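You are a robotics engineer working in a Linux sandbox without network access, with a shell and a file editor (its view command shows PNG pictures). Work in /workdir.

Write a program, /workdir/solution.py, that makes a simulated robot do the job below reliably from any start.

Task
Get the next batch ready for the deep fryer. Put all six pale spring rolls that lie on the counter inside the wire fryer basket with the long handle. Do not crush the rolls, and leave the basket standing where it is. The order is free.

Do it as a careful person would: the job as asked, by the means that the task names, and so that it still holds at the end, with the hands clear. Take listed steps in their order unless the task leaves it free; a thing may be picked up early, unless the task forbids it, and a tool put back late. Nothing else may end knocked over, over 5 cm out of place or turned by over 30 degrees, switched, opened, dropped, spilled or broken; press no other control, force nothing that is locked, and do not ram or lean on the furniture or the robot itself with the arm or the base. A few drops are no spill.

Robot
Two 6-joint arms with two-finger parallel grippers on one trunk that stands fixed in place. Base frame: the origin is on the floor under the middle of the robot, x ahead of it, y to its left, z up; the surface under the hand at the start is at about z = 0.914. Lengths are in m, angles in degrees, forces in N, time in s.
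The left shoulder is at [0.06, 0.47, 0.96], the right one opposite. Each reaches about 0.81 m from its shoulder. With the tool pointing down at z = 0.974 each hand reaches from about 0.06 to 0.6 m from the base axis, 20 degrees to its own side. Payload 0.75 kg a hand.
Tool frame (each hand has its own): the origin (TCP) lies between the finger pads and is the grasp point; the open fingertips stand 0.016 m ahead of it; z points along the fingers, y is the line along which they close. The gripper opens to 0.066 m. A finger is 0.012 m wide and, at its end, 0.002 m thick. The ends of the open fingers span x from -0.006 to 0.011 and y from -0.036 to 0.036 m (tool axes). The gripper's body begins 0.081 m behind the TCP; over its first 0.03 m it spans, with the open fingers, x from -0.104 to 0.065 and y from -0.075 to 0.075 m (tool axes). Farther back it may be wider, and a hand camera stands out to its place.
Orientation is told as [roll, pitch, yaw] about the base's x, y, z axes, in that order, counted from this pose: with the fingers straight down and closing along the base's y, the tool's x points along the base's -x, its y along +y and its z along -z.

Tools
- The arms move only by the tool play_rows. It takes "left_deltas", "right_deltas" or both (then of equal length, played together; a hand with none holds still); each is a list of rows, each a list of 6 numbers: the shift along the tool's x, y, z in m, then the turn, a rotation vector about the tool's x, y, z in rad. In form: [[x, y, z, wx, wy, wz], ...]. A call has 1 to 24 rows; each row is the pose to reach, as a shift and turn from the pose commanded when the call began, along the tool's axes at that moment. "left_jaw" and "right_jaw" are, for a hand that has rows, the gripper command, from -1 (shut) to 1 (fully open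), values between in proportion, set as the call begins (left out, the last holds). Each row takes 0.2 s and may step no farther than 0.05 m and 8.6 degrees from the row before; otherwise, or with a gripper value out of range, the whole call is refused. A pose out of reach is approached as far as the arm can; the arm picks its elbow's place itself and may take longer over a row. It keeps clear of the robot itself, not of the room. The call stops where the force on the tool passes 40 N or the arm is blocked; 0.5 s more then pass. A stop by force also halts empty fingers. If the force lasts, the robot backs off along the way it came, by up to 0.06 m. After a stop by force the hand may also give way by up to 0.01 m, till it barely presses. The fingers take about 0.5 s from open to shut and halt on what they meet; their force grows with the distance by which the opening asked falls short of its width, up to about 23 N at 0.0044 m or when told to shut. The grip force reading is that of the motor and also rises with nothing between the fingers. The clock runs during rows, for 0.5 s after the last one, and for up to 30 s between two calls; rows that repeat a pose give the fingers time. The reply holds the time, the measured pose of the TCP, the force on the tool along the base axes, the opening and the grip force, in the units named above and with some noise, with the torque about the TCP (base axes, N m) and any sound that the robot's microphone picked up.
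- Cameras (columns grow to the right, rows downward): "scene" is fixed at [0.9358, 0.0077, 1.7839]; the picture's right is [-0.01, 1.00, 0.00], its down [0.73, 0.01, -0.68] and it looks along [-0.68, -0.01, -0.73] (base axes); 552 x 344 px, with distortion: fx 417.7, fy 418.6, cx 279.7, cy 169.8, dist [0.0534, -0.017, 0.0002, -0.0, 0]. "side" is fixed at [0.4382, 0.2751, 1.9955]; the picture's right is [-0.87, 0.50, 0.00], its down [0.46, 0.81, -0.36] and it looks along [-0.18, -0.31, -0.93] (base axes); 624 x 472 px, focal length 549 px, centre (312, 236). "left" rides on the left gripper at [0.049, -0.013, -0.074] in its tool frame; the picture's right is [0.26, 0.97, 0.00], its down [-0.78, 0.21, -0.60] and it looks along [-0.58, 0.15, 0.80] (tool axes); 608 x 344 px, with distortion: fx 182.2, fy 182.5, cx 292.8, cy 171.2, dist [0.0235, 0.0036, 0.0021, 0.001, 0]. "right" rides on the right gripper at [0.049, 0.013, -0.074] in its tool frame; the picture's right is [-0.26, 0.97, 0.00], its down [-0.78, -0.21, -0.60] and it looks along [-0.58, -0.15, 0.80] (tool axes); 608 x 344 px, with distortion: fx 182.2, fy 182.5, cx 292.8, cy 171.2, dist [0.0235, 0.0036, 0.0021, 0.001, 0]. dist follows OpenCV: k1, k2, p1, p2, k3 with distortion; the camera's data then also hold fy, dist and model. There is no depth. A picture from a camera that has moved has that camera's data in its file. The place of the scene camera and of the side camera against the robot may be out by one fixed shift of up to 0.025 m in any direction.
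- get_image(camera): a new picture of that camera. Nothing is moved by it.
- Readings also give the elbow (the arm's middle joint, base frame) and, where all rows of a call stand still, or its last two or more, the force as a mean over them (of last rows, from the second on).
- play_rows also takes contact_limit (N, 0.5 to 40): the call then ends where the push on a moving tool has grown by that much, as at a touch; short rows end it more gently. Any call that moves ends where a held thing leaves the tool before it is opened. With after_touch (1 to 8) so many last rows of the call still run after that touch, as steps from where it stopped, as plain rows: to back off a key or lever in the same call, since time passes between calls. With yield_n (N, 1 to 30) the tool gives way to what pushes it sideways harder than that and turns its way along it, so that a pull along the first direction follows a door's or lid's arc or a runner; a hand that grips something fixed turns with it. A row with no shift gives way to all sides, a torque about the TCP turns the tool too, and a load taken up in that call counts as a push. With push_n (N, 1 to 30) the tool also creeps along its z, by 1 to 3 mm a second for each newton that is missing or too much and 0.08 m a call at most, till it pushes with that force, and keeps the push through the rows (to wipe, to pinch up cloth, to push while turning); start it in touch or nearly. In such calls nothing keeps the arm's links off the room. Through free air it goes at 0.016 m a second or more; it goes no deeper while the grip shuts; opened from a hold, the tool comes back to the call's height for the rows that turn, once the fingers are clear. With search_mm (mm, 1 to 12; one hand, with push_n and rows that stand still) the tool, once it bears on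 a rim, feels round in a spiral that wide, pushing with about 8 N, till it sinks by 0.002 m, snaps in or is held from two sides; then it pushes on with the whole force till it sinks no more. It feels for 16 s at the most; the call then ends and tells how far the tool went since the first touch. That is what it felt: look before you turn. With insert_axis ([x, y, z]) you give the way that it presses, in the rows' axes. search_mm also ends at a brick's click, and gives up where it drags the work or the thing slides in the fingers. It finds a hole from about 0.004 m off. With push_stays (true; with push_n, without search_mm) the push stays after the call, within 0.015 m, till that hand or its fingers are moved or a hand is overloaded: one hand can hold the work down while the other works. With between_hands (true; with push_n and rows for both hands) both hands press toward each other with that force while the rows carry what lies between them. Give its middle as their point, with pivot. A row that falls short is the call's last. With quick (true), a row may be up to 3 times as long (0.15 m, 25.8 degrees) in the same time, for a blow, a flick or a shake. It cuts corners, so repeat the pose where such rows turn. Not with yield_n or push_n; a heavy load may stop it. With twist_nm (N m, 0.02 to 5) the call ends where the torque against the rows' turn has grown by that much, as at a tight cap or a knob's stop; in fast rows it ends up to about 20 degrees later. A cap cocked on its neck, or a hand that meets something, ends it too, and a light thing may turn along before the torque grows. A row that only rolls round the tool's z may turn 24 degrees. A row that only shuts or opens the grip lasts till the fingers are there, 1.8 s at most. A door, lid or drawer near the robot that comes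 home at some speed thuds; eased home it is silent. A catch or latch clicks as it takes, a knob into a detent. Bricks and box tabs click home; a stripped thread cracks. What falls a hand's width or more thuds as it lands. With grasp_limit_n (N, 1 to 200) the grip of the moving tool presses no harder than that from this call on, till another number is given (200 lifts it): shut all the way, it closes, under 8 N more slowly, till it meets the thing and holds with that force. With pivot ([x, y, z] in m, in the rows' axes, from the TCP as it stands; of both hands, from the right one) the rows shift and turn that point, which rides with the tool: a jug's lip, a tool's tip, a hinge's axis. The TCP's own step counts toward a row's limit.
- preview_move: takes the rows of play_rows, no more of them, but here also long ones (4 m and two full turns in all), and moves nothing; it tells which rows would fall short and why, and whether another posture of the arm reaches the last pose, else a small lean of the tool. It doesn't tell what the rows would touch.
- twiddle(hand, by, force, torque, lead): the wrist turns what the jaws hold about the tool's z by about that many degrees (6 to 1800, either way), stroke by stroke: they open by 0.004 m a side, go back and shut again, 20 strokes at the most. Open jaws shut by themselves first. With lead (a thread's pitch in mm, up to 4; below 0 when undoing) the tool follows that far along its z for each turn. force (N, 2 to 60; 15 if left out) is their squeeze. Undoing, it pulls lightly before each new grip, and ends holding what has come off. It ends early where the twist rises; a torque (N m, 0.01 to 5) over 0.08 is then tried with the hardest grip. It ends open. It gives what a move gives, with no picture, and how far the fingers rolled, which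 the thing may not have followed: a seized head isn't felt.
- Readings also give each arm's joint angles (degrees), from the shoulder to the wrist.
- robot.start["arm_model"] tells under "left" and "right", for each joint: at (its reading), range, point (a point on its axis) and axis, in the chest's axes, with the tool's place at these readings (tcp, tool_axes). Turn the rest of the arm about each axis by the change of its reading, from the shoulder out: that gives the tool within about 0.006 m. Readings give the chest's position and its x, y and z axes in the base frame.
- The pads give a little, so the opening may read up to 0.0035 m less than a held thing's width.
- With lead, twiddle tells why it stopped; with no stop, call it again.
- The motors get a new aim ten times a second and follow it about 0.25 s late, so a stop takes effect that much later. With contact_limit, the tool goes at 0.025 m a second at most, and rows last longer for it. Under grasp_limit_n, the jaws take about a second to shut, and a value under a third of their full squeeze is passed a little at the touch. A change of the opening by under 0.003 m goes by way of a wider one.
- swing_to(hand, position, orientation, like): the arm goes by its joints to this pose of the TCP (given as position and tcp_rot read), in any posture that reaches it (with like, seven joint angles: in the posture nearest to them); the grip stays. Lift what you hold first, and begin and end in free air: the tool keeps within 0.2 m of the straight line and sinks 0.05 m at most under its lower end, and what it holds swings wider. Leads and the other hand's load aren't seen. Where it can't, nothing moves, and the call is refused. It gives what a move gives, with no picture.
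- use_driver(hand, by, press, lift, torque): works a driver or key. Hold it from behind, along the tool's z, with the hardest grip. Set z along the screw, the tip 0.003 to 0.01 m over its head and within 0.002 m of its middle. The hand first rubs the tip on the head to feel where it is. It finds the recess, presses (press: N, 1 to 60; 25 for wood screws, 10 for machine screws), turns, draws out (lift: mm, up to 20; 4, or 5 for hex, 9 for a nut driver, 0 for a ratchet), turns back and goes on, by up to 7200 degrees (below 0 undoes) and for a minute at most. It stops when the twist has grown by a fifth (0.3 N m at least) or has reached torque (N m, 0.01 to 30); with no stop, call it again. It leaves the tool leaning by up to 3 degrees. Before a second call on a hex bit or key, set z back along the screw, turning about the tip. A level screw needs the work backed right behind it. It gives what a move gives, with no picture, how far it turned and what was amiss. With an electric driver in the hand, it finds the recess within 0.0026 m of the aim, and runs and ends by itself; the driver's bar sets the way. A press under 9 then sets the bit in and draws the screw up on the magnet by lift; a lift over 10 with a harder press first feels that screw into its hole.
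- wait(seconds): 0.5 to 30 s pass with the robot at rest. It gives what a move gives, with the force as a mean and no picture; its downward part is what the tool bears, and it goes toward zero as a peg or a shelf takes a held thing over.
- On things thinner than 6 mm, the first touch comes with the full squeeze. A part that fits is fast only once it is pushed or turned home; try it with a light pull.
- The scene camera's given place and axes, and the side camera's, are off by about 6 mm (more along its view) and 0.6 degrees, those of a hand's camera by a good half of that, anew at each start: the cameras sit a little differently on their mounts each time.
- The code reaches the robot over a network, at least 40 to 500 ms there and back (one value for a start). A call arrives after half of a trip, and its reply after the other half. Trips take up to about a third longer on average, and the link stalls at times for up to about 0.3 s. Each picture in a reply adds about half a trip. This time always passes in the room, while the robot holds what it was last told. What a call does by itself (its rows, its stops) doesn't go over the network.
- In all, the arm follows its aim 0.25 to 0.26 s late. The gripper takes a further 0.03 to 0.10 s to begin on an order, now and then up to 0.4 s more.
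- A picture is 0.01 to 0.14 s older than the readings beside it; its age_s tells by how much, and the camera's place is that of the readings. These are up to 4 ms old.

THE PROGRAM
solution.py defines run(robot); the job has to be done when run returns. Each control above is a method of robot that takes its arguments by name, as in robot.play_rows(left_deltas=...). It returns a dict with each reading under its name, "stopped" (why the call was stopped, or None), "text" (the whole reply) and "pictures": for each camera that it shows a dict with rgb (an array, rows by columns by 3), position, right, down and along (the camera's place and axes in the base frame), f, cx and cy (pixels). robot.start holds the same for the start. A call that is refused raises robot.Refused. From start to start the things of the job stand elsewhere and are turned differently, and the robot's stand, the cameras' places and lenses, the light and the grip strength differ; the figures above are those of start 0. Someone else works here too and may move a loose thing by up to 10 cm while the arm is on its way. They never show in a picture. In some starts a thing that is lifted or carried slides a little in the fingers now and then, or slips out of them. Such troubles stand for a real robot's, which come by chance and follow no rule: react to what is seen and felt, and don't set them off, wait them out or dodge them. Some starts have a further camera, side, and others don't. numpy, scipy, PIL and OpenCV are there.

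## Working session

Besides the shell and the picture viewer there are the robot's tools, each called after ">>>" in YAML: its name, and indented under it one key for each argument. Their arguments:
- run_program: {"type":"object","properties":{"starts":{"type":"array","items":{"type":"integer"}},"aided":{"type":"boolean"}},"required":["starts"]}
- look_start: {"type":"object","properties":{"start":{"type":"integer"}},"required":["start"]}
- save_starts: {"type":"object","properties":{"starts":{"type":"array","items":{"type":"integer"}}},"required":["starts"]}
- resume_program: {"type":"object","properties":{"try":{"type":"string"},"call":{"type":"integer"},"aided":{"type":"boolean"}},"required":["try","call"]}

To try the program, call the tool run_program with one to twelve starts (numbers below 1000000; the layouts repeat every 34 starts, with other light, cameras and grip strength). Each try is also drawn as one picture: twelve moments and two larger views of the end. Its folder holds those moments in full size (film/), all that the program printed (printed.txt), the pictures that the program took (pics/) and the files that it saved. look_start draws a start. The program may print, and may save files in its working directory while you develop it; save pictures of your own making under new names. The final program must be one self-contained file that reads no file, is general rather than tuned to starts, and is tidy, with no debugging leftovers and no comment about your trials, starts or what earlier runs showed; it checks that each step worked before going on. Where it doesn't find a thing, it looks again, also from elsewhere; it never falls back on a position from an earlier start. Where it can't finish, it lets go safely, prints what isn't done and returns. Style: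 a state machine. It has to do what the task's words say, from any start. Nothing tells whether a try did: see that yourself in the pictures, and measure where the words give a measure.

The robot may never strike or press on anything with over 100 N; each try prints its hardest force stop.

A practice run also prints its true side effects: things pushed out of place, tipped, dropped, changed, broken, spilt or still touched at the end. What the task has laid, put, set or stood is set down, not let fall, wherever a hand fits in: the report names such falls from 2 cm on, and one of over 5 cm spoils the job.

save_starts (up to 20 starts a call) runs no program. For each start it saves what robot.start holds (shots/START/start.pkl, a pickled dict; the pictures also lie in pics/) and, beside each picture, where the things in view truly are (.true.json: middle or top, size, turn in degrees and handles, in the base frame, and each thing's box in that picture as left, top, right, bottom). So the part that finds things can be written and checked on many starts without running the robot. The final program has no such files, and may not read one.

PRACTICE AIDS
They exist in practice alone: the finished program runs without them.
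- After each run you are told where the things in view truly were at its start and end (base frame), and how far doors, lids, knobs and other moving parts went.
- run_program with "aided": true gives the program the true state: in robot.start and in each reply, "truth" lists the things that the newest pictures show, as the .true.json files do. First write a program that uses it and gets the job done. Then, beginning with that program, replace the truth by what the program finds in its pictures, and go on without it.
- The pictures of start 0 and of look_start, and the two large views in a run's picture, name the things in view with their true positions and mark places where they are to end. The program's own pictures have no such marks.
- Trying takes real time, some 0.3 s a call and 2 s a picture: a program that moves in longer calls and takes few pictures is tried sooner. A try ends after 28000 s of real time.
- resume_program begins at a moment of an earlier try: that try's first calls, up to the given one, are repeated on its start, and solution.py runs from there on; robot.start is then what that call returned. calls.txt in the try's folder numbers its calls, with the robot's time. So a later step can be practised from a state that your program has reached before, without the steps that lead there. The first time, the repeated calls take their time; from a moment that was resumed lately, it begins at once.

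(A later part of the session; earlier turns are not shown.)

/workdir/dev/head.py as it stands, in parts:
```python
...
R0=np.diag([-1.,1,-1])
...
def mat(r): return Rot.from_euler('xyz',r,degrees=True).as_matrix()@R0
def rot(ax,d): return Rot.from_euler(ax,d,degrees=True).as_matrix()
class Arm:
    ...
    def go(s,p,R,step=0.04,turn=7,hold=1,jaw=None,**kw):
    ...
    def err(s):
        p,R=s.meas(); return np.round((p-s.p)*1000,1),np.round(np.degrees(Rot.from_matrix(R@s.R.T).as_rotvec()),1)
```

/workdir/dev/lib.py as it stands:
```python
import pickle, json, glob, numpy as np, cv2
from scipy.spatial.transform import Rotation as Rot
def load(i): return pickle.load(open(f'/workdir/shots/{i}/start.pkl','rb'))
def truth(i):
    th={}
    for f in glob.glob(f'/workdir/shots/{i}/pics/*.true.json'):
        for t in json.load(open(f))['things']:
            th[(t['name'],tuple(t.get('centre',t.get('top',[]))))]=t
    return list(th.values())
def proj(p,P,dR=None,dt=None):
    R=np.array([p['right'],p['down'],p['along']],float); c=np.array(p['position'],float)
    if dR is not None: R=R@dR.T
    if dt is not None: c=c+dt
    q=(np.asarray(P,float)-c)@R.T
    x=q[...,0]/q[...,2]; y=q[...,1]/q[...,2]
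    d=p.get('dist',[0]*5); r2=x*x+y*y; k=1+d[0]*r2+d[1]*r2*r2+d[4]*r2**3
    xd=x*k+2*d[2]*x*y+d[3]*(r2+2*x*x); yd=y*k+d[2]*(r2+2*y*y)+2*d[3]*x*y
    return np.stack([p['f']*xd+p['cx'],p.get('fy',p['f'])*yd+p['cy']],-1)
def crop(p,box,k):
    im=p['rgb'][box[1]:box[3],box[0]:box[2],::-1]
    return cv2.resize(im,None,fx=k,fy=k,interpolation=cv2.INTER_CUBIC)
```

>>> run_program:
  starts: [8]
  aided: true

```text
start 8: the program ran to its end; ended at 23 s after 25 calls; force stops 0; side effects: none; picture: runs/004_start8/film.png
truly, at the start (base frame, m): spring roll middle [0.583, -0.129, 0.926], turned 19.0 degrees; fryer basket top [0.44, 0.05, 0.918], turned 90.0 degrees; spring roll middle [0.442, -0.091, 0.925], turned 167.0 degrees; spring roll middle [0.46, -0.24, 0.926], turned 105.0 degrees; spring roll middle [0.578, 0.212, 0.926], turned -59.0 degrees; spring roll middle [0.462, 0.266, 0.926], turned 15.0 degrees; spring roll middle [0.318, 0.264, 0.927], turned -76.0 degrees; tea towel middle [0.399, 0.46, 0.917], its own corners [[0.304, 0.322, 0.915], [0.31, 0.321, 0.917], [0.31, 0.331, 0.918], [0.307, 0.333, 0.919]], 26% lying open; kitchen scale tare button middle [0.569, 0.325, 0.933], slid to -0.0 (shut 0.0, open 0.002); raw chicken nugget middle [0.6, -0.42, 0.933], turned -89.0 degrees; trivet middle [0.44, 0.77, 0.923], turned -90.0 degrees; raw chicken nugget middle [0.642, -0.454, 0.933], turned -93.0 degrees; raw chicken nugget middle [0.642, -0.386, 0.933], turned 94.0 degrees; kitchen scale middle [0.655, 0.38, 0.923], turned -90.0 degrees; dinner plate middle [0.665, -0.42, 0.926], turned -90.0 degrees
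truly, at the end (base frame, m): spring roll middle [0.583, -0.129, 0.926], turned 19.0 degrees; fryer basket top [0.44, 0.05, 0.918], turned 90.0 degrees; spring roll middle [0.442, -0.091, 0.925], turned 167.0 degrees; spring roll middle [0.46, -0.24, 0.926], turned 105.0 degrees; spring roll middle [0.578, 0.212, 0.926], turned -59.0 degrees; spring roll middle [0.462, 0.266, 0.926], turned 15.0 degrees; spring roll middle [0.318, 0.264, 0.927], turned -76.0 degrees; fryer basket middle [0.542, 0.05, 0.995], turned 90.0 degrees; raw chicken nugget middle [0.6, -0.42, 0.933], turned -89.0 degrees; raw chicken nugget middle [0.642, -0.454, 0.933], turned -93.0 degrees; raw chicken nugget middle [0.642, -0.386, 0.933], turned 94.0 degrees; kitchen scale tare button middle [0.569, 0.325, 0.933], slid to -0.0 (shut 0.0, open 0.002); dinner plate middle [0.665, -0.42, 0.926], turned -90.0 degrees; tomato ketchup bottle flip lid middle [1.0, 0.0, 1.114], turned to -0.0 degrees (shut 0.0, open 150.0)
truly, parts that move: kitchen scale tare button slides from 0 (shut) to 2 (open) mm: -0 at the start, -0 to -0 on the way, -0 at the end; tomato ketchup bottle flip lid turns from 0 (shut) to 150 (open) degrees: -0 at the start, -0 to -0 on the way, -0 at the end
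ped': None, 'text': 'left hand would fall short: row 1, 2 (row 1: the arm is stretched; short by 0.065 m and 0.0 degrees; no clear posture reaches the last pose from here)', 'left hand would fall short': 'row 1, 2 (row 1: the arm is stretched; short by 0.065 m and 0.0 degrees; no clear posture reaches the last pose from here)', 'truth': [{'name': 'spring roll', 'centre': [0.583, -0.129, 0.926], 'size': [0.093, 0.028, 0.023], 'yaw': 19.0, 'tilt': 0, 'foot_top_z': [0.914, 0.937]}, {'name': 'fryer basket', 'top': [0.44, 0.05, 0.918], 'size': [0.164, 0.214], 'yaw': 90.0}, {'name': 'spring roll', 'centre': [0.442, -0.091, 0.925], 'size': [0.101, 0.029, 0.023], 'yaw': 167.0, 'tilt': 1, 'foot_top_z': [0.914, 0.937]}, {'name': 'spring roll', 'centre': [0.46, -0.24, 0.926], 'size': [0.1, 0.03, 0.024], 'yaw': 105.0, 'tilt': 0, 'foot_top_z': [0.914, 0.938]}, {'name': 'spring roll', 'centre': [0.578, 0.212, 0.926], 'size': [0.098, 0.028, 0.023], 'yaw': -59.0, 'tilt': 2, 'foot_top_z': [0.913, 0.938]}, {'name': 'spring roll', 'centre': [0.462, 0.266, 0.926], 'size': [0.098, 0.032, 0.025], 'yaw': 15.0, 'tilt': 0, 'foot_top_z': [0.914, 0.939]}, {'name': 'spring roll', 'centre': [0.318, 0.264, 0.927], 'size': [0.095, 0.032, 0.025], 'yaw': -76.0, 'tilt': 0, 'foot_top_z': [0.914, 0.939]}, {'name': 'fryer basket', 'centre': [0.542, 0.05, 0.995], 'size': [0.178, 0.432, 0.162], 'yaw': 90.0, 'tilt': 0, 'foot_top_z': [0.914, 1.075], 'handles': [[0.703, 0.05, 1.065]]}, {'name': 'raw chicken nugget', 'centre': [0.6, -0.42, 0.933], 'size': [0.065, 0.044, 0.024], 'yaw': -89.0, 'tilt': 5, 'foot_top_z': [0.919, 0.947]}, {'name': 'raw chicken nugget', 'centre': [0.642, -0.454, 0.933], 'size': [0.065, 0.044, 0.025], 'yaw': -93.0, 'tilt': 0, 'foot_top_z': [0.92, 0.946]}, {'name': 'raw chicken nugget', 'centre':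 [0.642, -0.386, 0.933], 'size': [0.066, 0.044, 0.025], 'yaw': 94.0, 'tilt': 0, 'foot_top_z': [0.92, 0.946]}, {'name': 'kitchen scale tare button', 'centre': [0.569, 0.325, 0.933], 'handles': [[0.569, 0.325, 0.935]], 'moves': 'slides', 'axis': [0.0, 0.0, -1.0], 'now': -0.0, 'shut_open': [0.0, 0.002]}, {'name': 'dinner plate', 'centre': [0.665, -0.42, 0.926], 'size': [0.27, 0.266, 0.025], 'yaw': -90.0, 'tilt': 0, 'foot_top_z': [0.914, 0.939]}, {'name': 'tomato ketchup bottle flip lid', 'centre': [1.0, 0.0, 1.114], 'handles': [[0.978, -0.004, 1.111]], 'moves': 'turns', 'axis': [-0.17, 0.98, 0.0], 'pivot': [1.02, 0.003, 1.111], 'now': -0.0, 'shut_open': [0.0, 150.0]}], 'pictures': {}}
```

```bash
cd /workdir; ls runs/004_start8 runs/004_start8/pics | head -70 | tr '\n' ' '; cut -c1-400 runs/004_start8/printed.txt | head -60; cat runs/004_start8/calls.txt | cut -c1-150 | head -12
```

```text
runs/004_start8: calls.txt film film.png log.pkl pics printed.txt solution.py  runs/004_start8/pics: 000_left.json 000_left.png 000_right.json 000_right.png 000_scene.json 000_scene.png 000_side.json 000_side.png 002_side.json 002_side.png 003_scene.json 003_scene.png 004_left.json 004_left.png 006_side.json 006_side.png 007_scene.json 007_scene.png 008_left.json 008_left.png 010_side.json 010_side.png 011_scene.json 011_scene.png 012_left.json 012_left.png 014_side.json 014_side.png 015_scene.json 015_scene.png 016_left.json 016_left.png 018_side.json 018_side.png 019_scene.json 019_scene.png 020_left.json 020_left.png 022_side.json 022_side.png 023_scene.json 023_scene.png 024_left.json 024_left.png (array([ 0.5, -0.9, -6.1]), array([1. , 0.6, 0.1])) 0.0661 [-21.2, 15.5, -13.6]
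clock: 3.9
left_position: [0.6005, 0.0891, 1.2939]
left_tcp_rot: [9.5, -86.9, -44.4]
left_contact_force: [-21.2, 15.5, -13.6]
left_mean force: [-19.06, 13.22, -12.63]
left_ft_torque: [0.31, 0.31, 0.07]
left_width: 0.0661
left_grasp_force: 0.1
left_joint angles: [35.3, 24.2, 0.0, 47.2, -1.2, 21.7, 0.6]
left_elbow: [0.2049, 0.3681, 1.209]
right_position: [0.3006, -0.4704, 1.1586]
right_tcp_rot: [-0.1, 0.3, 0.1]
right_contact_force: [-1.1, -0.3, -1.4]
right_mean force: [-0.91, 0.0, -1.46]
right_ft_torque: [0.02, -0.22, 0.02]
right_width: 0.0661
right_grasp_force: 0.1
right_joint angles: [0.0, -19.3, 0.0, 90.7, -0.1, 108.9, -0.2]
right_elbow: [0.0169, -0.4701, 1.263]
left joints allow a turn about the tool's z of: [170.0, -170.0]
chest position: [0.0, -0.0002, 0.9599]
chest axes: [[1.0, 0.0, 0.0], [0.0, 1.0, 0.0], [0.0, 0.0, 1.0]]
['stopped', 'text', 'clock', 'left_position', 'left_tcp_rot', 'left_contact_force', 'left_mean force', 'left_ft_torque', 'left_width', 'left_grasp_force', 'left_joint angles', 'left_elbow', 'right_position', 'right_tcp_rot', 'right_contact_force', 'right_mean force', 'right_ft_torque', 'right_width', 'right_grasp_force', 'right_joint angles', 'right_elbow', "left joints allow a turn about the tool
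taken
['stopped', 'text', 'taken', 'truth', 'pictures']
(array([ 0.1, -1.9, -3.4]), array([ 0.6,  0.1, -0.1])) 0.0661 [-3.2, 1.6, 1.6]
(array([-0.2, -2.3, -4.6]), array([ 0.9,  0.4, -0.1])) 0.0661 [-14.9, 11.1, -9.1]
(array([ 0.9, -1.6, -4.2]), array([0.5, 0.6, 0.2])) 0.0661 [-3.5, 3.0, 2.3]
(array([ 1.3, -1.5, -4.4]), array([0.9, 0.5, 0.3])) 0.03 [-21.5, 16.6, -16.0]
(array([ 1.3, -2.2, -5.3]), array([0.9, 0.4, 0.2])) 0.03 [-14.9, 11.5, -12.1]
{'stopped': None, 'text': 'left hand would fall short: row 1, 2 (row 1: the arm is stretched; short by 0.065 m and 0.0 degrees; no clear posture reaches the last pose from here)', 'left hand would fall short': 'row 1, 2 (row 1: the arm is stretched; short by 0.065 m and 0.0 degrees; no clear posture reaches the last pose from here)', 'truth': [{'name': 'spring roll', 'centre': [0.583, -0.129, 0.92
1 3.9 s play_rows
2 4.0 s get_image
3 4.3 s get_image
4 4.6 s get_image
5 7.1 s play_rows
6 7.3 s get_image
7 7.6 s get_image
8 7.9 s get_image
9 10.5 s play_rows
10 10.7 s get_image
11 10.9 s get_image
12 11.2 s get_image
```

```bash
cd /workdir; cat > dev/gprof.py <<'E'
import sys; sys.path.insert(0,'dev')
from lib import *
from head import mat
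log=dict(pickle.load(open('runs/004_start8/log.pkl','rb')))
out=[]
for jaw,roll,ax in [(1,0,1),(-0.1,0,1),(1,90,0),(-0.1,90,0)]:
    r=log[(jaw,roll,'read')]; p=log[(jaw,roll,'side')]['pictures']['side']
    t=np.array(r['left_position']); R=mat(r['left_tcp_rot'])
    k=2500
    zz,aa=np.meshgrid(np.arange(-0.27,0.05,1/k),np.arange(-0.13,0.11,1/k))
    P=np.zeros(zz.shape+(3,)); P[...,2]=zz; P[...,ax]=aa
    uv=proj(p,P@R.T+t).astype(np.float32)
    im=cv2.remap(p['rgb'][:,:,::-1].copy(),uv[...,0],uv[...,1],cv2.INTER_CUBIC)
    im=(255*(im/255.)**0.6).astype(np.uint8)
    for z in np.arange(-0.26,0.05,0.02):
        x=int(round((z+0.27)*k)); cv2.line(im,(x,0),(x,600),(0,200,0) if abs(z)>1e-6 else (0,0,255),1); cv2.putText(im,'%d'%round(z*1000),(x+1,12),0,0.38,(255,0,0),1)
    for a in np.arange(-0.12,0.11,0.02):
        y=int(round((a+0.13)*k)); cv2.line(im,(0,y),(800,y),(0,200,0) if abs(a)>1e-6 else (0,0,255),1); cv2.putText(im,'%d'%round(a*1000),(770,y-2),0,0.38,(255,0,0),1)
    out.append(im[:600,:800])
cv2.imwrite('dev/c.png',np.vstack([np.hstack(out[:2]),np.hstack(out[2:])]))
E
python3 dev/gprof.py
```

```text
(no output)
```

View /workdir/dev/c.png

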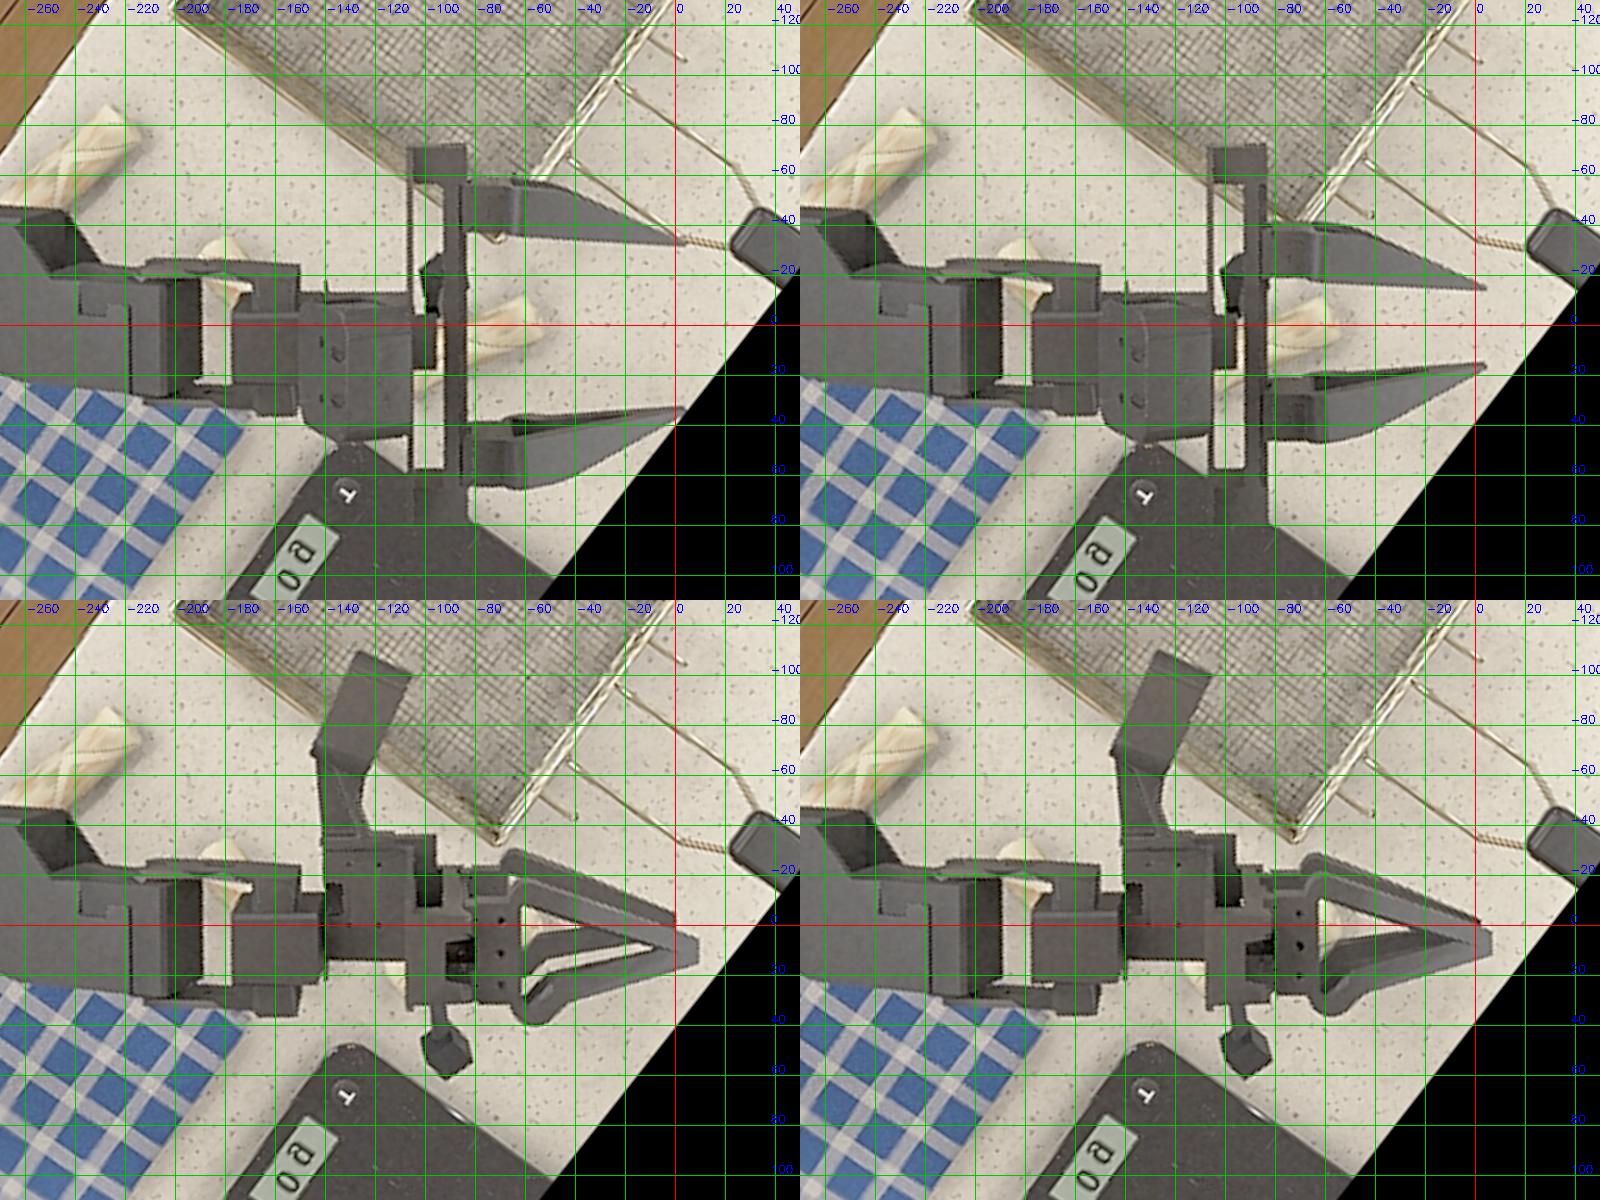

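```bash
cd /workdir
cat >> dev/head.py <<'E'
SH={'left':np.array([0.06,0.47,0.96]),'right':np.array([0.06,-0.47,0.96])}
def wd(side,p,R): return np.linalg.norm(p-0.1997*R[:,2]-SH[side])
def pose(side,p,tilt,spin=0):
    d=np.array(p)-SH[side]; az=np.degrees(np.arctan2(d[1],d[0]))
    return rot('z',az)@rot('y',-tilt)@rot('z',spin)@R0
E
cat dev/head.py > solution.py; cat >> solution.py <<'E'
def run(robot):
    log=[]
    tr=robot.start['truth']
    b=[t for t in tr if t['name']=='fryer basket' and 'top' in t][0]; B=np.array(b['top'])
    for side in ('left','right'):
        A=Arm(robot,side); home=(A.p.copy(),A.R.copy())
        d=B-SH[side]; d[2]=0; D=np.linalg.norm(d); d/=D
        def shot(tag,p,R,cams=(),**kw):
            r=A.go(p,R,hold=2,**kw)
            g={c:robot.get_image(camera=c)['pictures'][c] for c in (side,)+cams}
            log.append(dict(tag=tag,side=side,read=r,pics=g,cmd=(A.p,A.R)))
            print(side,tag,'wd %.3f'%wd(side,p,R),*A.err(),np.round(r[side+'_contact_force']))
        def at(back,z):
            p=B-d*back; p[2]=z; return p
        def tilt(p,L=0.575):
            return next((t for t in range(0,90,2) if wd(side,p,pose(side,p,t))<L),90)
        p=at(0.24,1.12); shot('far',p,pose(side,p,0))
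        p=at(0.16,1.10); shot('mid',p,pose(side,p,max(10,tilt(p))),jaw=-0.1)
        p=at(0.16,1.10); shot('mid+60',p,pose(side,p,max(10,tilt(p)),60))
        p=at(0.16,1.10); shot('mid-60',p,pose(side,p,max(10,tilt(p)),-60))
        p=at(0.08,1.10); shot('near',p,pose(side,p,max(30,tilt(p))),('side','scene'))
        p=at(0.02,1.11); shot('over',p,pose(side,p,max(30,tilt(p))))
        for L in (0.585,0.592,0.598,0.603):
            R=pose(side,p,35)
            q=at(0.2,1.14)
            while wd(side,q,R)<L: q=q+d*0.0005
            r=A.go(q,R,step=0.015)
            print('  L',L,*A.err(),np.round(r[side+'_contact_force']),r[side+'_joint angles'],end=' | ')
            r=A.go(q-[0,0,0.02],R,step=0.01); print(*A.err(),np.round(r[side+'_contact_force']),end=' | ')
            r=A.go(q-d*0.02,R,step=0.01); print(*A.err(),np.round(r[side+'_contact_force']))
        p=at(0.24,1.14); A.go(p,pose(side,p,0),jaw=1)
        A.go(*home)
    pickle.dump(log,open('log.pkl','wb'))
E
```

```text
(no output)
```

>>> run_program:
  starts: [19,0]
  aided: true

```text
start 19: the program ran to its end; ended at 91 s after 56 calls; force stops 0; side effects: none; picture: runs/005_start19/film.png
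truly, at the start (base frame, m): spring roll middle [0.693, -0.142, 0.926], turned 39.0 degrees; fryer basket top [0.54, 0.0, 0.918], turned 90.0 degrees; spring roll middle [0.529, -0.327, 0.925], turned 176.0 degrees; spring roll middle [0.431, -0.159, 0.926], turned -22.0 degrees; spring roll middle [0.623, 0.2, 0.926], turned 16.0 degrees; spring roll middle [0.543, 0.199, 0.926], turned 88.0 degrees; spring roll middle [0.409, 0.204, 0.927], turned -45.0 degrees; tea towel middle [0.499, 0.41, 0.917], its own corners [[0.404, 0.272, 0.915], [0.41, 0.271, 0.917], [0.41, 0.281, 0.918], [0.407, 0.283, 0.919]], 26% lying open; trivet middle [0.54, 0.72, 0.923], turned -90.0 degrees
truly, at the end (base frame, m): spring roll middle [0.693, -0.142, 0.926], turned 39.0 degrees; fryer basket top [0.54, 0.0, 0.918], turned 90.0 degrees; spring roll middle [0.529, -0.327, 0.925], turned 176.0 degrees; spring roll middle [0.431, -0.159, 0.926], turned -22.0 degrees; spring roll middle [0.623, 0.2, 0.926], turned 16.0 degrees; spring roll middle [0.543, 0.199, 0.926], turned 88.0 degrees; spring roll middle [0.409, 0.204, 0.927], turned -45.0 degrees; tea towel middle [0.499, 0.41, 0.917], its own corners [[0.404, 0.272, 0.915], [0.41, 0.271, 0.917], [0.41, 0.281, 0.918], [0.407, 0.283, 0.919]], 26% lying open; trivet middle [0.54, 0.72, 0.923], turned -90.0 degrees
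truly, parts that move: kitchen scale tare button slides from 0 (shut) to 2 (open) mm: -0 at the start, -0 to -0 on the way, -0 at the end
62 [ 1.   2.2 -0.1] [0.4 0.1 0.7] [-12.  14. -12.]
left mid wd 0.571 [ 0.1  2.8 -1.3] [1.  0.3 0.1] [-14.  14. -10.]
left mid+60 wd 0.571 [ 1.   0.1 -2.4] [ 0.6 -0.1 -0.2] [ 8. -6.  9.]
left mid-60 wd 0.571 [ 1.  -0.6 -3.3] [0.6 0.2 0.4] [0. 0. 2.]
left near wd 0.569 [ 1.2  1.9 -2.2] [ 0.7  0.  -0.2] [-8.  9. -4.]
left over wd 0.571 [ 0.3  1.7 -4.8] [ 1.1  0.4 -0.1] [-15.  17.  -8.]
  L 0.585 [  5.6  -4.4 -25.4] [ 2.2  1.6 -0.2] [ 0.  2. -8.] [44.4, 30.7, 0.0, 40.6, -0.2, 76.4, -0.4] | [  5.8  -4.6 -22.3] [ 2.   1.4 -0.2] [ 21. -19.  11.] | [  6.1  -5.6 -19.6] [ 1.7  1.1 -0.2] [ 19. -18.   8.]
  L 0.592 [ 0.6 -0.4 -2.2] [ 0.7  0.1 -0.1] [-19.  18. -14.] [44.5, 32.1, 0.0, 34.2, -0.3, 79.4, -0.3] | [  4.   -3.9 -22. ] [ 2.1  1.5 -0.2] [ 21. -21.  12.] | [  5.   -4.8 -20.9] [ 1.7  1.1 -0.2] [ 19. -18.  10.]
  L 0.598 [ 0.6 -0.5 -2.6] [ 0.7  0.1 -0.1] [-18.  18. -14.] [44.5, 35.7, 0.0, 27.9, -0.3, 82.0, -0.3] | [  4.1  -4.3 -23.1] [ 2.1  1.5 -0.2] [ 23. -23.  12.] | [  4.9  -4.7 -21.1] [ 1.8  1.2 -0.2] [ 19. -19.  10.]
  L 0.603 [ 0.   0.2 -2.4] [ 0.7  0.1 -0.1] [-15.  14. -10.] [44.5, 39.7, 0.0, 20.4, -0.3, 85.5, -0.3] | [  4.2  -4.3 -24.5] [ 2.1  1.6 -0.2] [ 23. -23.  12.] | [  4.6  -4.6 -22.2] [ 1.8  1.3 -0.2] [ 11. -11.   2.]
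right far wd 0.562 [-2.1 -1.2 -2.8] [-0.8  0.1 -0.4] [-7. -6. -5.]
right mid wd 0.571 [-1.8  0.8 -4.2] [-1.   0.4  0. ] [-17. -16. -12.]
right mid+60 wd 0.571 [-0.2  0.2 -3.9] [-0.9  0.2 -0.2] [-16. -14. -13.]
right mid-60 wd 0.571 [ 0.4  1.2 -6. ] [-0.9  0.2  0.3] [-4. -3. -2.]
right near wd 0.569 [-1.3  1.3 -0.6] [-0.4 -0.3 -0. ] [0. 1. 5.]
right over wd 0.571 [-2.   0.8 -8. ] [-1.3  0.6 -0. ] [-18. -19.  -9.]
  L 0.585 [  3.8   4.  -24.9] [-2.2  1.5 -0.4] [ -4.  -5. -11.] [44.7, 30.0, 0.0, 41.8, -0.8, 75.8, 0.4] | [  3.5   4.1 -23.2] [-2.1  1.3 -0.2] [22. 21. 12.] | [  5.1   5.6 -20.1] [-1.7  1.  -0.3] [20. 18. 10.]
  L 0.592 [-0.3  0.5 -5.5] [-0.8  0.2  0.1] [-20. -20. -16.] [44.6, 31.3, 0.0, 36.2, -0.4, 78.2, -0.2] | [  3.3   4.4 -23.1] [-2.1  1.5  0.2] [23. 22. 13.] | [  4.7   5.2 -20.8] [-1.7  1.1  0.2] [19. 18. 10.]
  L 0.598 [-0.6  0.4 -5. ] [-0.8  0.2  0.1] [-21. -20. -16.] [44.6, 34.9, 0.0, 29.9, -0.4, 81.0, -0.1] | [  3.6   4.8 -24.2] [-2.1  1.5  0.2] [23. 24. 13.] | [  4.8   5.1 -21.6] [-1.7  1.1  0.2] [20. 21. 12.]
  L 0.603 [-0.4  0.4 -4.6] [-0.9  0.3  0. ] [-17. -16. -12.] [44.6, 39.4, 0.0, 21.4, -0.4, 85.0, -0.1] | [  3.4   4.2 -24.3] [-2.1  1.5  0.2] [24. 25. 15.] | [  5.3   5.7 -20.9] [-1.8  1.2  0.1] [22. 21. 12.]

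start 0: the program ran to its end; ended at 94 s after 56 calls; force stops 0; side effects: none; picture: runs/005_start0/film.png
truly, at the start (base frame, m): spring roll middle [0.406, -0.195, 0.926], turned 57.0 degrees; fryer basket top [0.419, -0.004, 0.918], turned 85.0 degrees; spring roll middle [0.42, -0.318, 0.925], turned 104.0 degrees; spring roll middle [0.319, -0.335, 0.926], turned -108.0 degrees; spring roll middle [0.476, 0.185, 0.926], turned -94.0 degrees; spring roll middle [0.294, 0.172, 0.926], turned -79.0 degrees; spring roll middle [0.405, 0.216, 0.927], turned -127.0 degrees; tea towel middle [0.399, 0.41, 0.917], its own corners [[0.304, 0.272, 0.915], [0.31, 0.271, 0.917], [0.31, 0.281, 0.918], [0.307, 0.283, 0.919]], 26% lying open; trivet middle [0.44, 0.72, 0.923], turned -90.0 degrees; raw chicken nugget middle [0.6, -0.47, 0.933], turned -89.0 degrees; kitchen scale tare button middle [0.569, 0.275, 0.933], slid to -0.0 (shut 0.0, open 0.002); raw chicken nugget middle [0.642, -0.436, 0.933], turned 94.0 degrees; raw chicken nugget middle [0.642, -0.504, 0.933], turned -93.0 degrees; dinner plate middle [0.665, -0.47, 0.926], turned -90.0 degrees; kitchen scale middle [0.655, 0.33, 0.923], turned -90.0 degrees
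truly, at the end (base frame, m): spring roll middle [0.406, -0.195, 0.926], turned 57.0 degrees; fryer basket top [0.419, -0.004, 0.918], turned 85.0 degrees; spring roll middle [0.42, -0.318, 0.925], turned 104.0 degrees; spring roll middle [0.319, -0.335, 0.926], turned -108.0 degrees; spring roll middle [0.476, 0.185, 0.926], turned -94.0 degrees; spring roll middle [0.294, 0.172, 0.926], turned -79.0 degrees; spring roll middle [0.405, 0.216, 0.927], turned -127.0 degrees; tea towel middle [0.399, 0.41, 0.917], its own corners [[0.304, 0.272, 0.915], [0.31, 0.271, 0.917], [0.31, 0.281, 0.918], [0.307, 0.283, 0.919]], 26% lying open; trivet middle [0.44, 0.72, 0.923], turned -90.0 degrees; raw chicken nugget middle [0.6, -0.47, 0.933], turned -89.0 degrees; kitchen scale tare button middle [0.569, 0.275, 0.933], slid to -0.0 (shut 0.0, open 0.002); raw chicken nugget middle [0.642, -0.436, 0.933], turned 94.0 degrees; raw chicken nugget middle [0.642, -0.504, 0.933], turned -93.0 degrees; dinner plate middle [0.665, -0.47, 0.926], turned -90.0 degrees; kitchen scale middle [0.655, 0.33, 0.923], turned -90.0 degrees
truly, parts that move: kitchen scale tare button slides from 0 (shut) to 2 (open) mm: -0 at the start, -0 to -0 on the way, -0 at the end
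left far wd 0.505 [ 0.   1.2 -1.7] [0.7 0.  0.3] [-6. 11. -8.]
left mid wd 0.523 [-1.1 -0.4 -2.9] [ 0.7 -0.1  0. ] [-4.  6. -2.]
left mid+60 wd 0.523 [-0.8 -0.1 -3. ] [ 0.8 -0.1 -0.2] [-2.  2.  0.]
left mid-60 wd 0.523 [ 0.3 -0.  -3.3] [ 0.8 -0.1  0.2] [ 5. -6.  7.]
left near wd 0.520 [0.4 0.8 2. ] [ 0.2 -0.1  0. ] [ 2. -2.  7.]
left over wd 0.574 [-0.4  0.2 -4.9] [ 0.8  0.1 -0. ] [-14.  19. -12.]
  L 0.585 [ 0.8 -1.4 -5.1] [ 0.9  0.2 -0.1] [-16.  21. -14.] [53.0, 28.9, 0.0, 40.4, -0.5, 76.6, -0.1] | [  3.  -4. -16.] [ 1.8  0.9 -0.1] [ 13. -16.  10.] | [  4.2  -5.  -20.7] [ 2.   0.9 -0. ] [ 13. -17.   7.]
  L 0.592 [-0.1 -0.1 -4. ] [ 0.7 -0.1  0. ] [-11.  15.  -9.] [53.0, 31.4, 0.0, 36.0, -0.5, 78.1, 0.0] | [  2.   -2.6 -12.2] [ 1.6  0.6 -0. ] [ 11. -14.  10.] | [  3.9  -5.  -21. ] [ 2.   0.9 -0. ] [ 16. -20.   9.]
  L 0.598 [-0.3 -0.  -0.4] [ 0.5 -0.2  0.1] [ 4. -5.  8.] [53.0, 35.1, 0.0, 28.7, -0.5, 81.6, 0.0] | [  2.6  -2.9 -18.6] [ 2.   0.9 -0. ] [ 15. -20.  11.] | [  5.   -6.3 -21.3] [2.  0.9 0.1] [ 17. -21.  10.]
  L 0.603 [  1.3  -2.1 -15. ] [1.9 0.8 0.1] [ 7. -8.  6.] [53.1, 40.8, 0.0, 20.3, -0.6, 85.9, 0.0] | [  0.3  -0.9 -14.5] [ 1.7  0.7 -0. ] [-10.  16. -13.] | [  5.4  -7.4 -23.6] [2.1 0.9 0.1] [ 18. -22.  10.]
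right far wd 0.501 [-1.4 -1.3 -2.7] [-0.9  0.  -0.4] [ -8. -12.  -9.]
right mid wd 0.518 [ 0.   0.6 -2.8] [-1.  -0.1 -0.1] [-11. -14.  -9.]
right mid+60 wd 0.518 [ 0.6  1.6 -2.3] [-0.7 -0.2 -0.3] [2. 3. 4.]
right mid-60 wd 0.518 [ 0.7  0.5 -4.1] [-1.1 -0.1  0.3] [4. 3. 4.]
right near wd 0.515 [-0.4  0.3 -1.1] [-0.7 -0.3 -0.3] [-3. -3.  3.]
right over wd 0.569 [ 0.   0.6 -4.1] [-1.  -0.1 -0.3] [-16. -21. -14.]
  L 0.585 [-0.2  2.2 -5.6] [-1.1  0.1  0.1] [-17. -23. -18.] [52.7, 29.0, 0.0, 40.3, -0.6, 76.7, -0.1] | [  2.7   5.6 -22.5] [-2.3  1.1  0.1] [18. 26. 13.] | [  4.8   5.9 -21.5] [-1.9  0.7  0.1] [17. 22. 10.]
  L 0.592 [ 0.5 -0.4 -5.1] [-0.8 -0.1  0.1] [-18. -24. -17.] [52.5, 31.3, 0.0, 36.2, -0.5, 78.1, -0.3] | [  4.4   4.8 -25.2] [-2.4  1.1  0.1] [20. 27. 14.] | [  5.2   6.7 -20.5] [-1.9  0.7  0.1] [18. 24. 10.]
  L 0.598 [-0.4  0.5 -5.7] [-0.8 -0.1  0.1] [-18. -25. -17.] [52.6, 34.6, 0.0, 30.5, -0.5, 80.5, -0.2] | [  2.9   4.9 -25.9] [-2.4  1.1  0.1] [22. 27. 14.] | [  4.3   7.1 -22.1] [-1.9  0.8  0.1] [19. 25. 12.]
  L 0.603 [-0.4  0.9 -6.2] [-1.1  0.1  0.1] [-14. -19. -13.] [52.6, 39.6, 0.0, 21.3, -0.5, 85.2, -0.2] | [  2.9   5.1 -23.4] [-2.4  1.1  0.1] [21. 28. 14.] | [  2.6   4.6 -23.5] [-2.4  1.1  0.1] [20. 27. 15.]
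```

```bash
cd /workdir
cat >> dev/lib.py <<'E'
def basket_T(i):
    b=[t for t in truth(i) if t['name']=='fryer basket' and 'top' in t][0]
    a=np.radians(b['yaw']-90); R=np.array([[np.cos(a),-np.sin(a),0],[np.sin(a),np.cos(a),0],[0,0,1]])
    return R,np.array([b['top'][0],b['top'][1],0.914])
def basket_lines():
    L=[]
    C=[(1,1),(1,-1),(-1,-1),(-1,1),(1,1)]
    for a,b in zip(C,C[1:]):
        for z in (0.105,0.002): L.append(([a[0]*.111,a[1]*.086,z],[b[0]*.111,b[1]*.086,z]))
        L.append(([a[0]*.111,a[1]*.086,0],[a[0]*.111,a[1]*.086,.105]))
    L.append(([.21,0,.152],[.32,0,.154]))
    return np.array(L)
def draw_lines(im,p,L,R,t,col=(0,255,0),k=1,**kw):
    for a,b in L:
        P=(a+(b-a)*np.linspace(0,1,12)[:,None])@R.T+t
        if ((P-p['position'])@p['along']).min()<0.02: continue
        uv=(proj(p,P,**kw)+.5)*k-.5
        if np.abs(uv).max()<5000: cv2.polylines(im,[np.round(uv*8).astype(np.int32)],False,col,1,cv2.LINE_AA,3)
def tile(ims,cols):
    h=max(i.shape[0] for i in ims);w=max(i.shape[1] for i in ims)
    S=np.zeros((-(-len(ims)//cols)*h,cols*w,3),np.uint8)
    for k,im in enumerate(ims): S[k//cols*h:k//cols*h+im.shape[0],k%cols*w:k%cols*w+im.shape[1]]=im
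    return S
E
python3 - <<'E'
import sys; sys.path.insert(0,'dev')
from lib import *
log=pickle.load(open('runs/005_start0/log.pkl','rb')); R,t=basket_T(0)
ims=[]
for e in log:
    p=e['pics'][e['side']]; im=p['rgb'][:,:,::-1].copy()
    draw_lines(im,p,basket_lines(),R,t); cv2.putText(im,e['side']+' '+e['tag'],(5,335),0,0.6,(0,255,255),2)
    ims.append(im)
cv2.imwrite('dev/c.png',tile(ims,3))
E
```

```text
(no output)
```

View /workdir/dev/c.png

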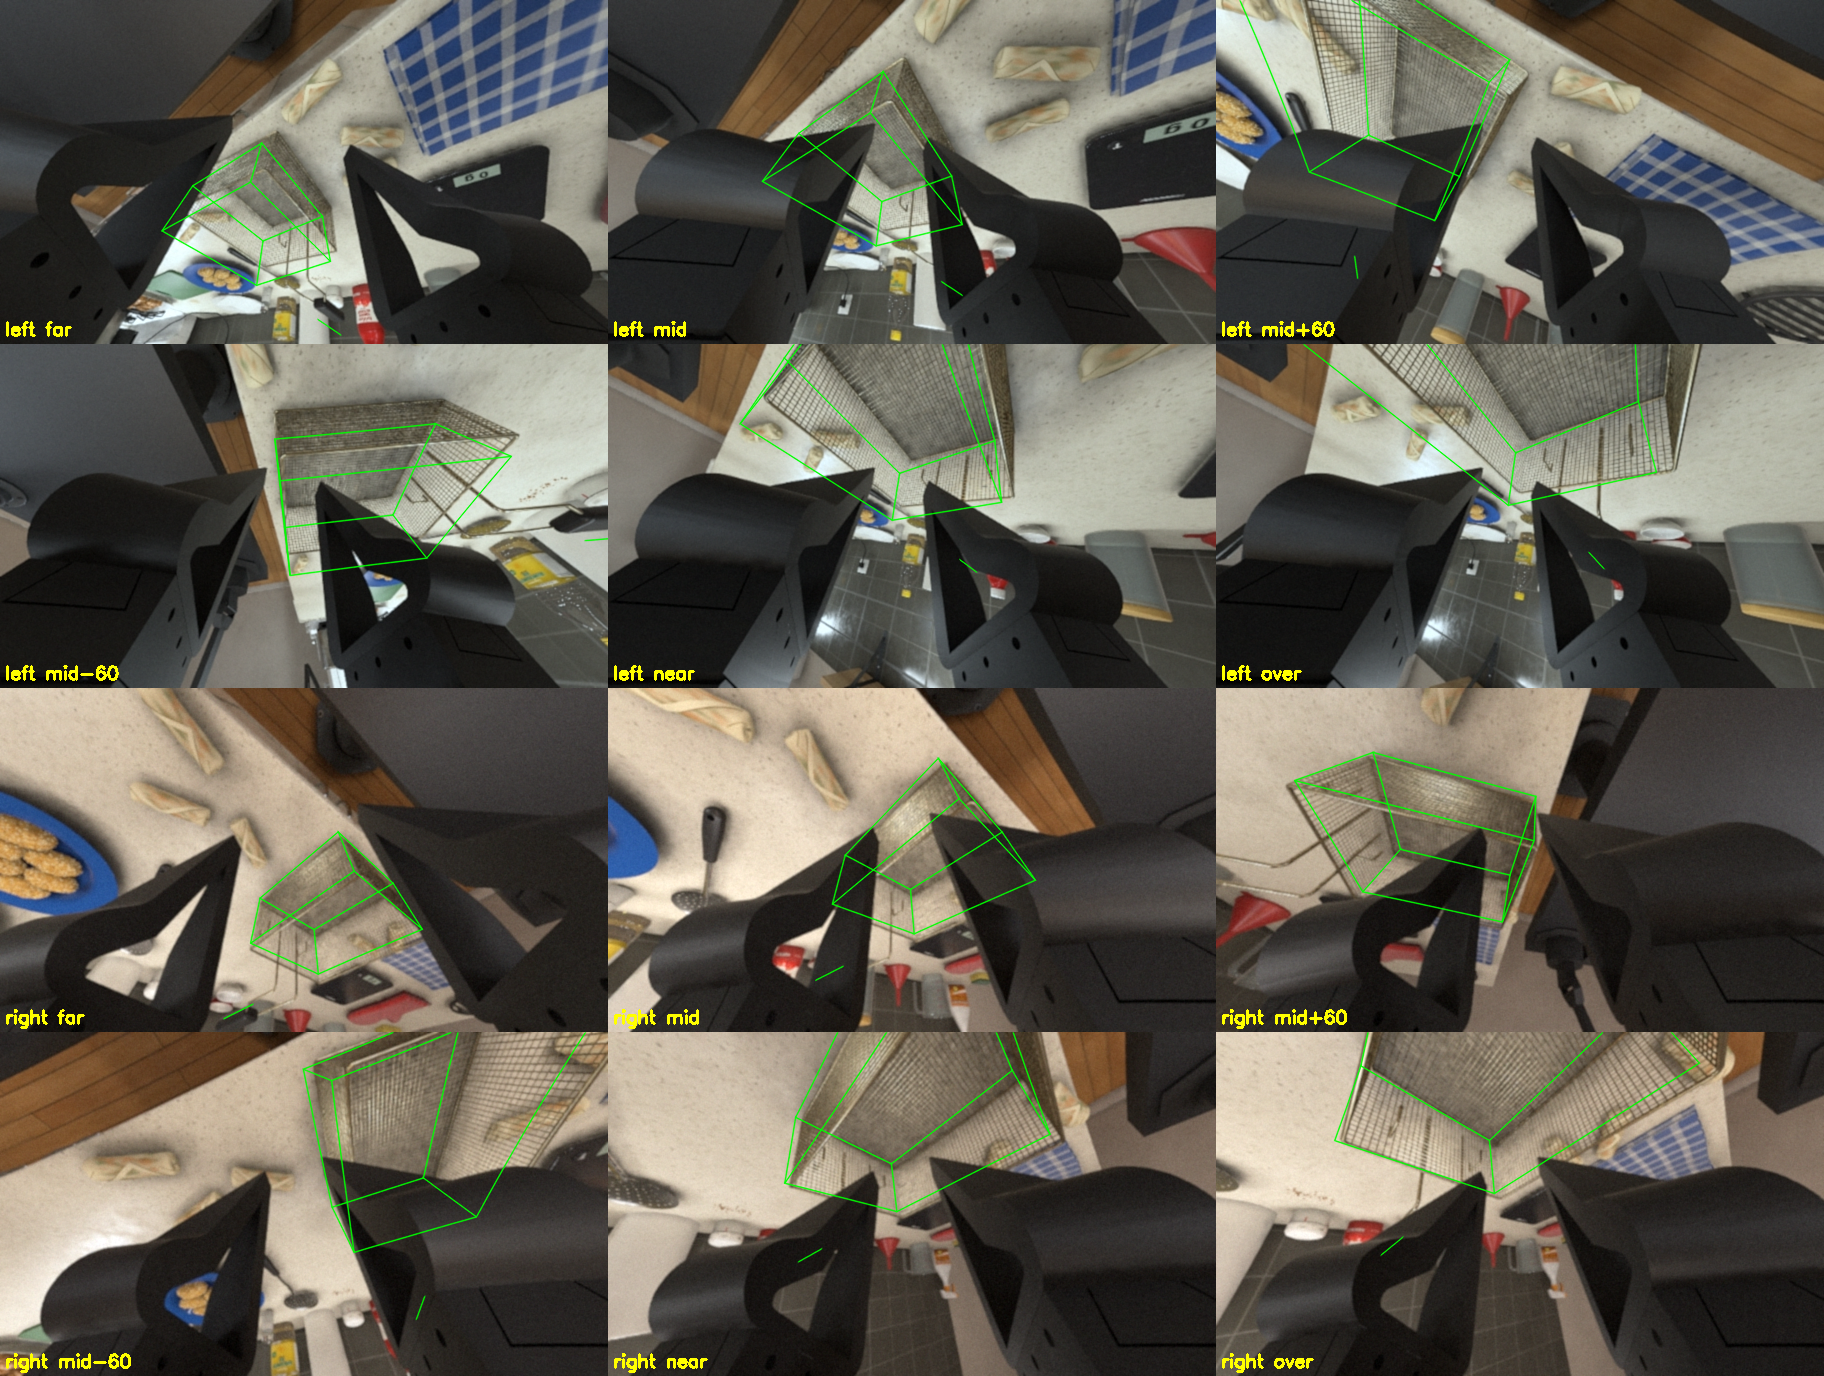

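```bash
cd /workdir; python3 - <<'E'
import sys; sys.path.insert(0,'dev')
from lib import *
log=pickle.load(open('runs/005_start0/log.pkl','rb')); log2=pickle.load(open('runs/005_start19/log.pkl','rb'))
P=[log[1]['pics']['left'],log2[7]['pics']['right'],load(16)['pictures']['scene'],load(10)['pictures']['scene']]
ims=[]
for p in P:
    f=cv2.GaussianBlur(p['rgb'].astype(np.float32),(0,0),0.8)+4
    l=np.log(f); y=(l[...,0]+l[...,1])/2-l[...,2]; r=l[...,0]-l[...,1]
    m=(f[...,1]>np.percentile(f[...,1],75)); y0=np.median(y[m]); r0=np.median(r[m]); print(y0,r0)
    cm=lambda a: cv2.applyColorMap(np.clip(a,0,255).astype(np.uint8),cv2.COLORMAP_TURBO)
    ims+=[p['rgb'][:,:,::-1],cm((y-y0+0.1)/0.5*255),cm((r-r0+0.15)/0.3*255)]
cv2.imwrite('dev/c.png',tile(ims,3))
E
```

```text
0.0959003 0.0070593357
0.25466728 0.14309001
0.23852324 0.120913506
0.14209342 0.06276798
```

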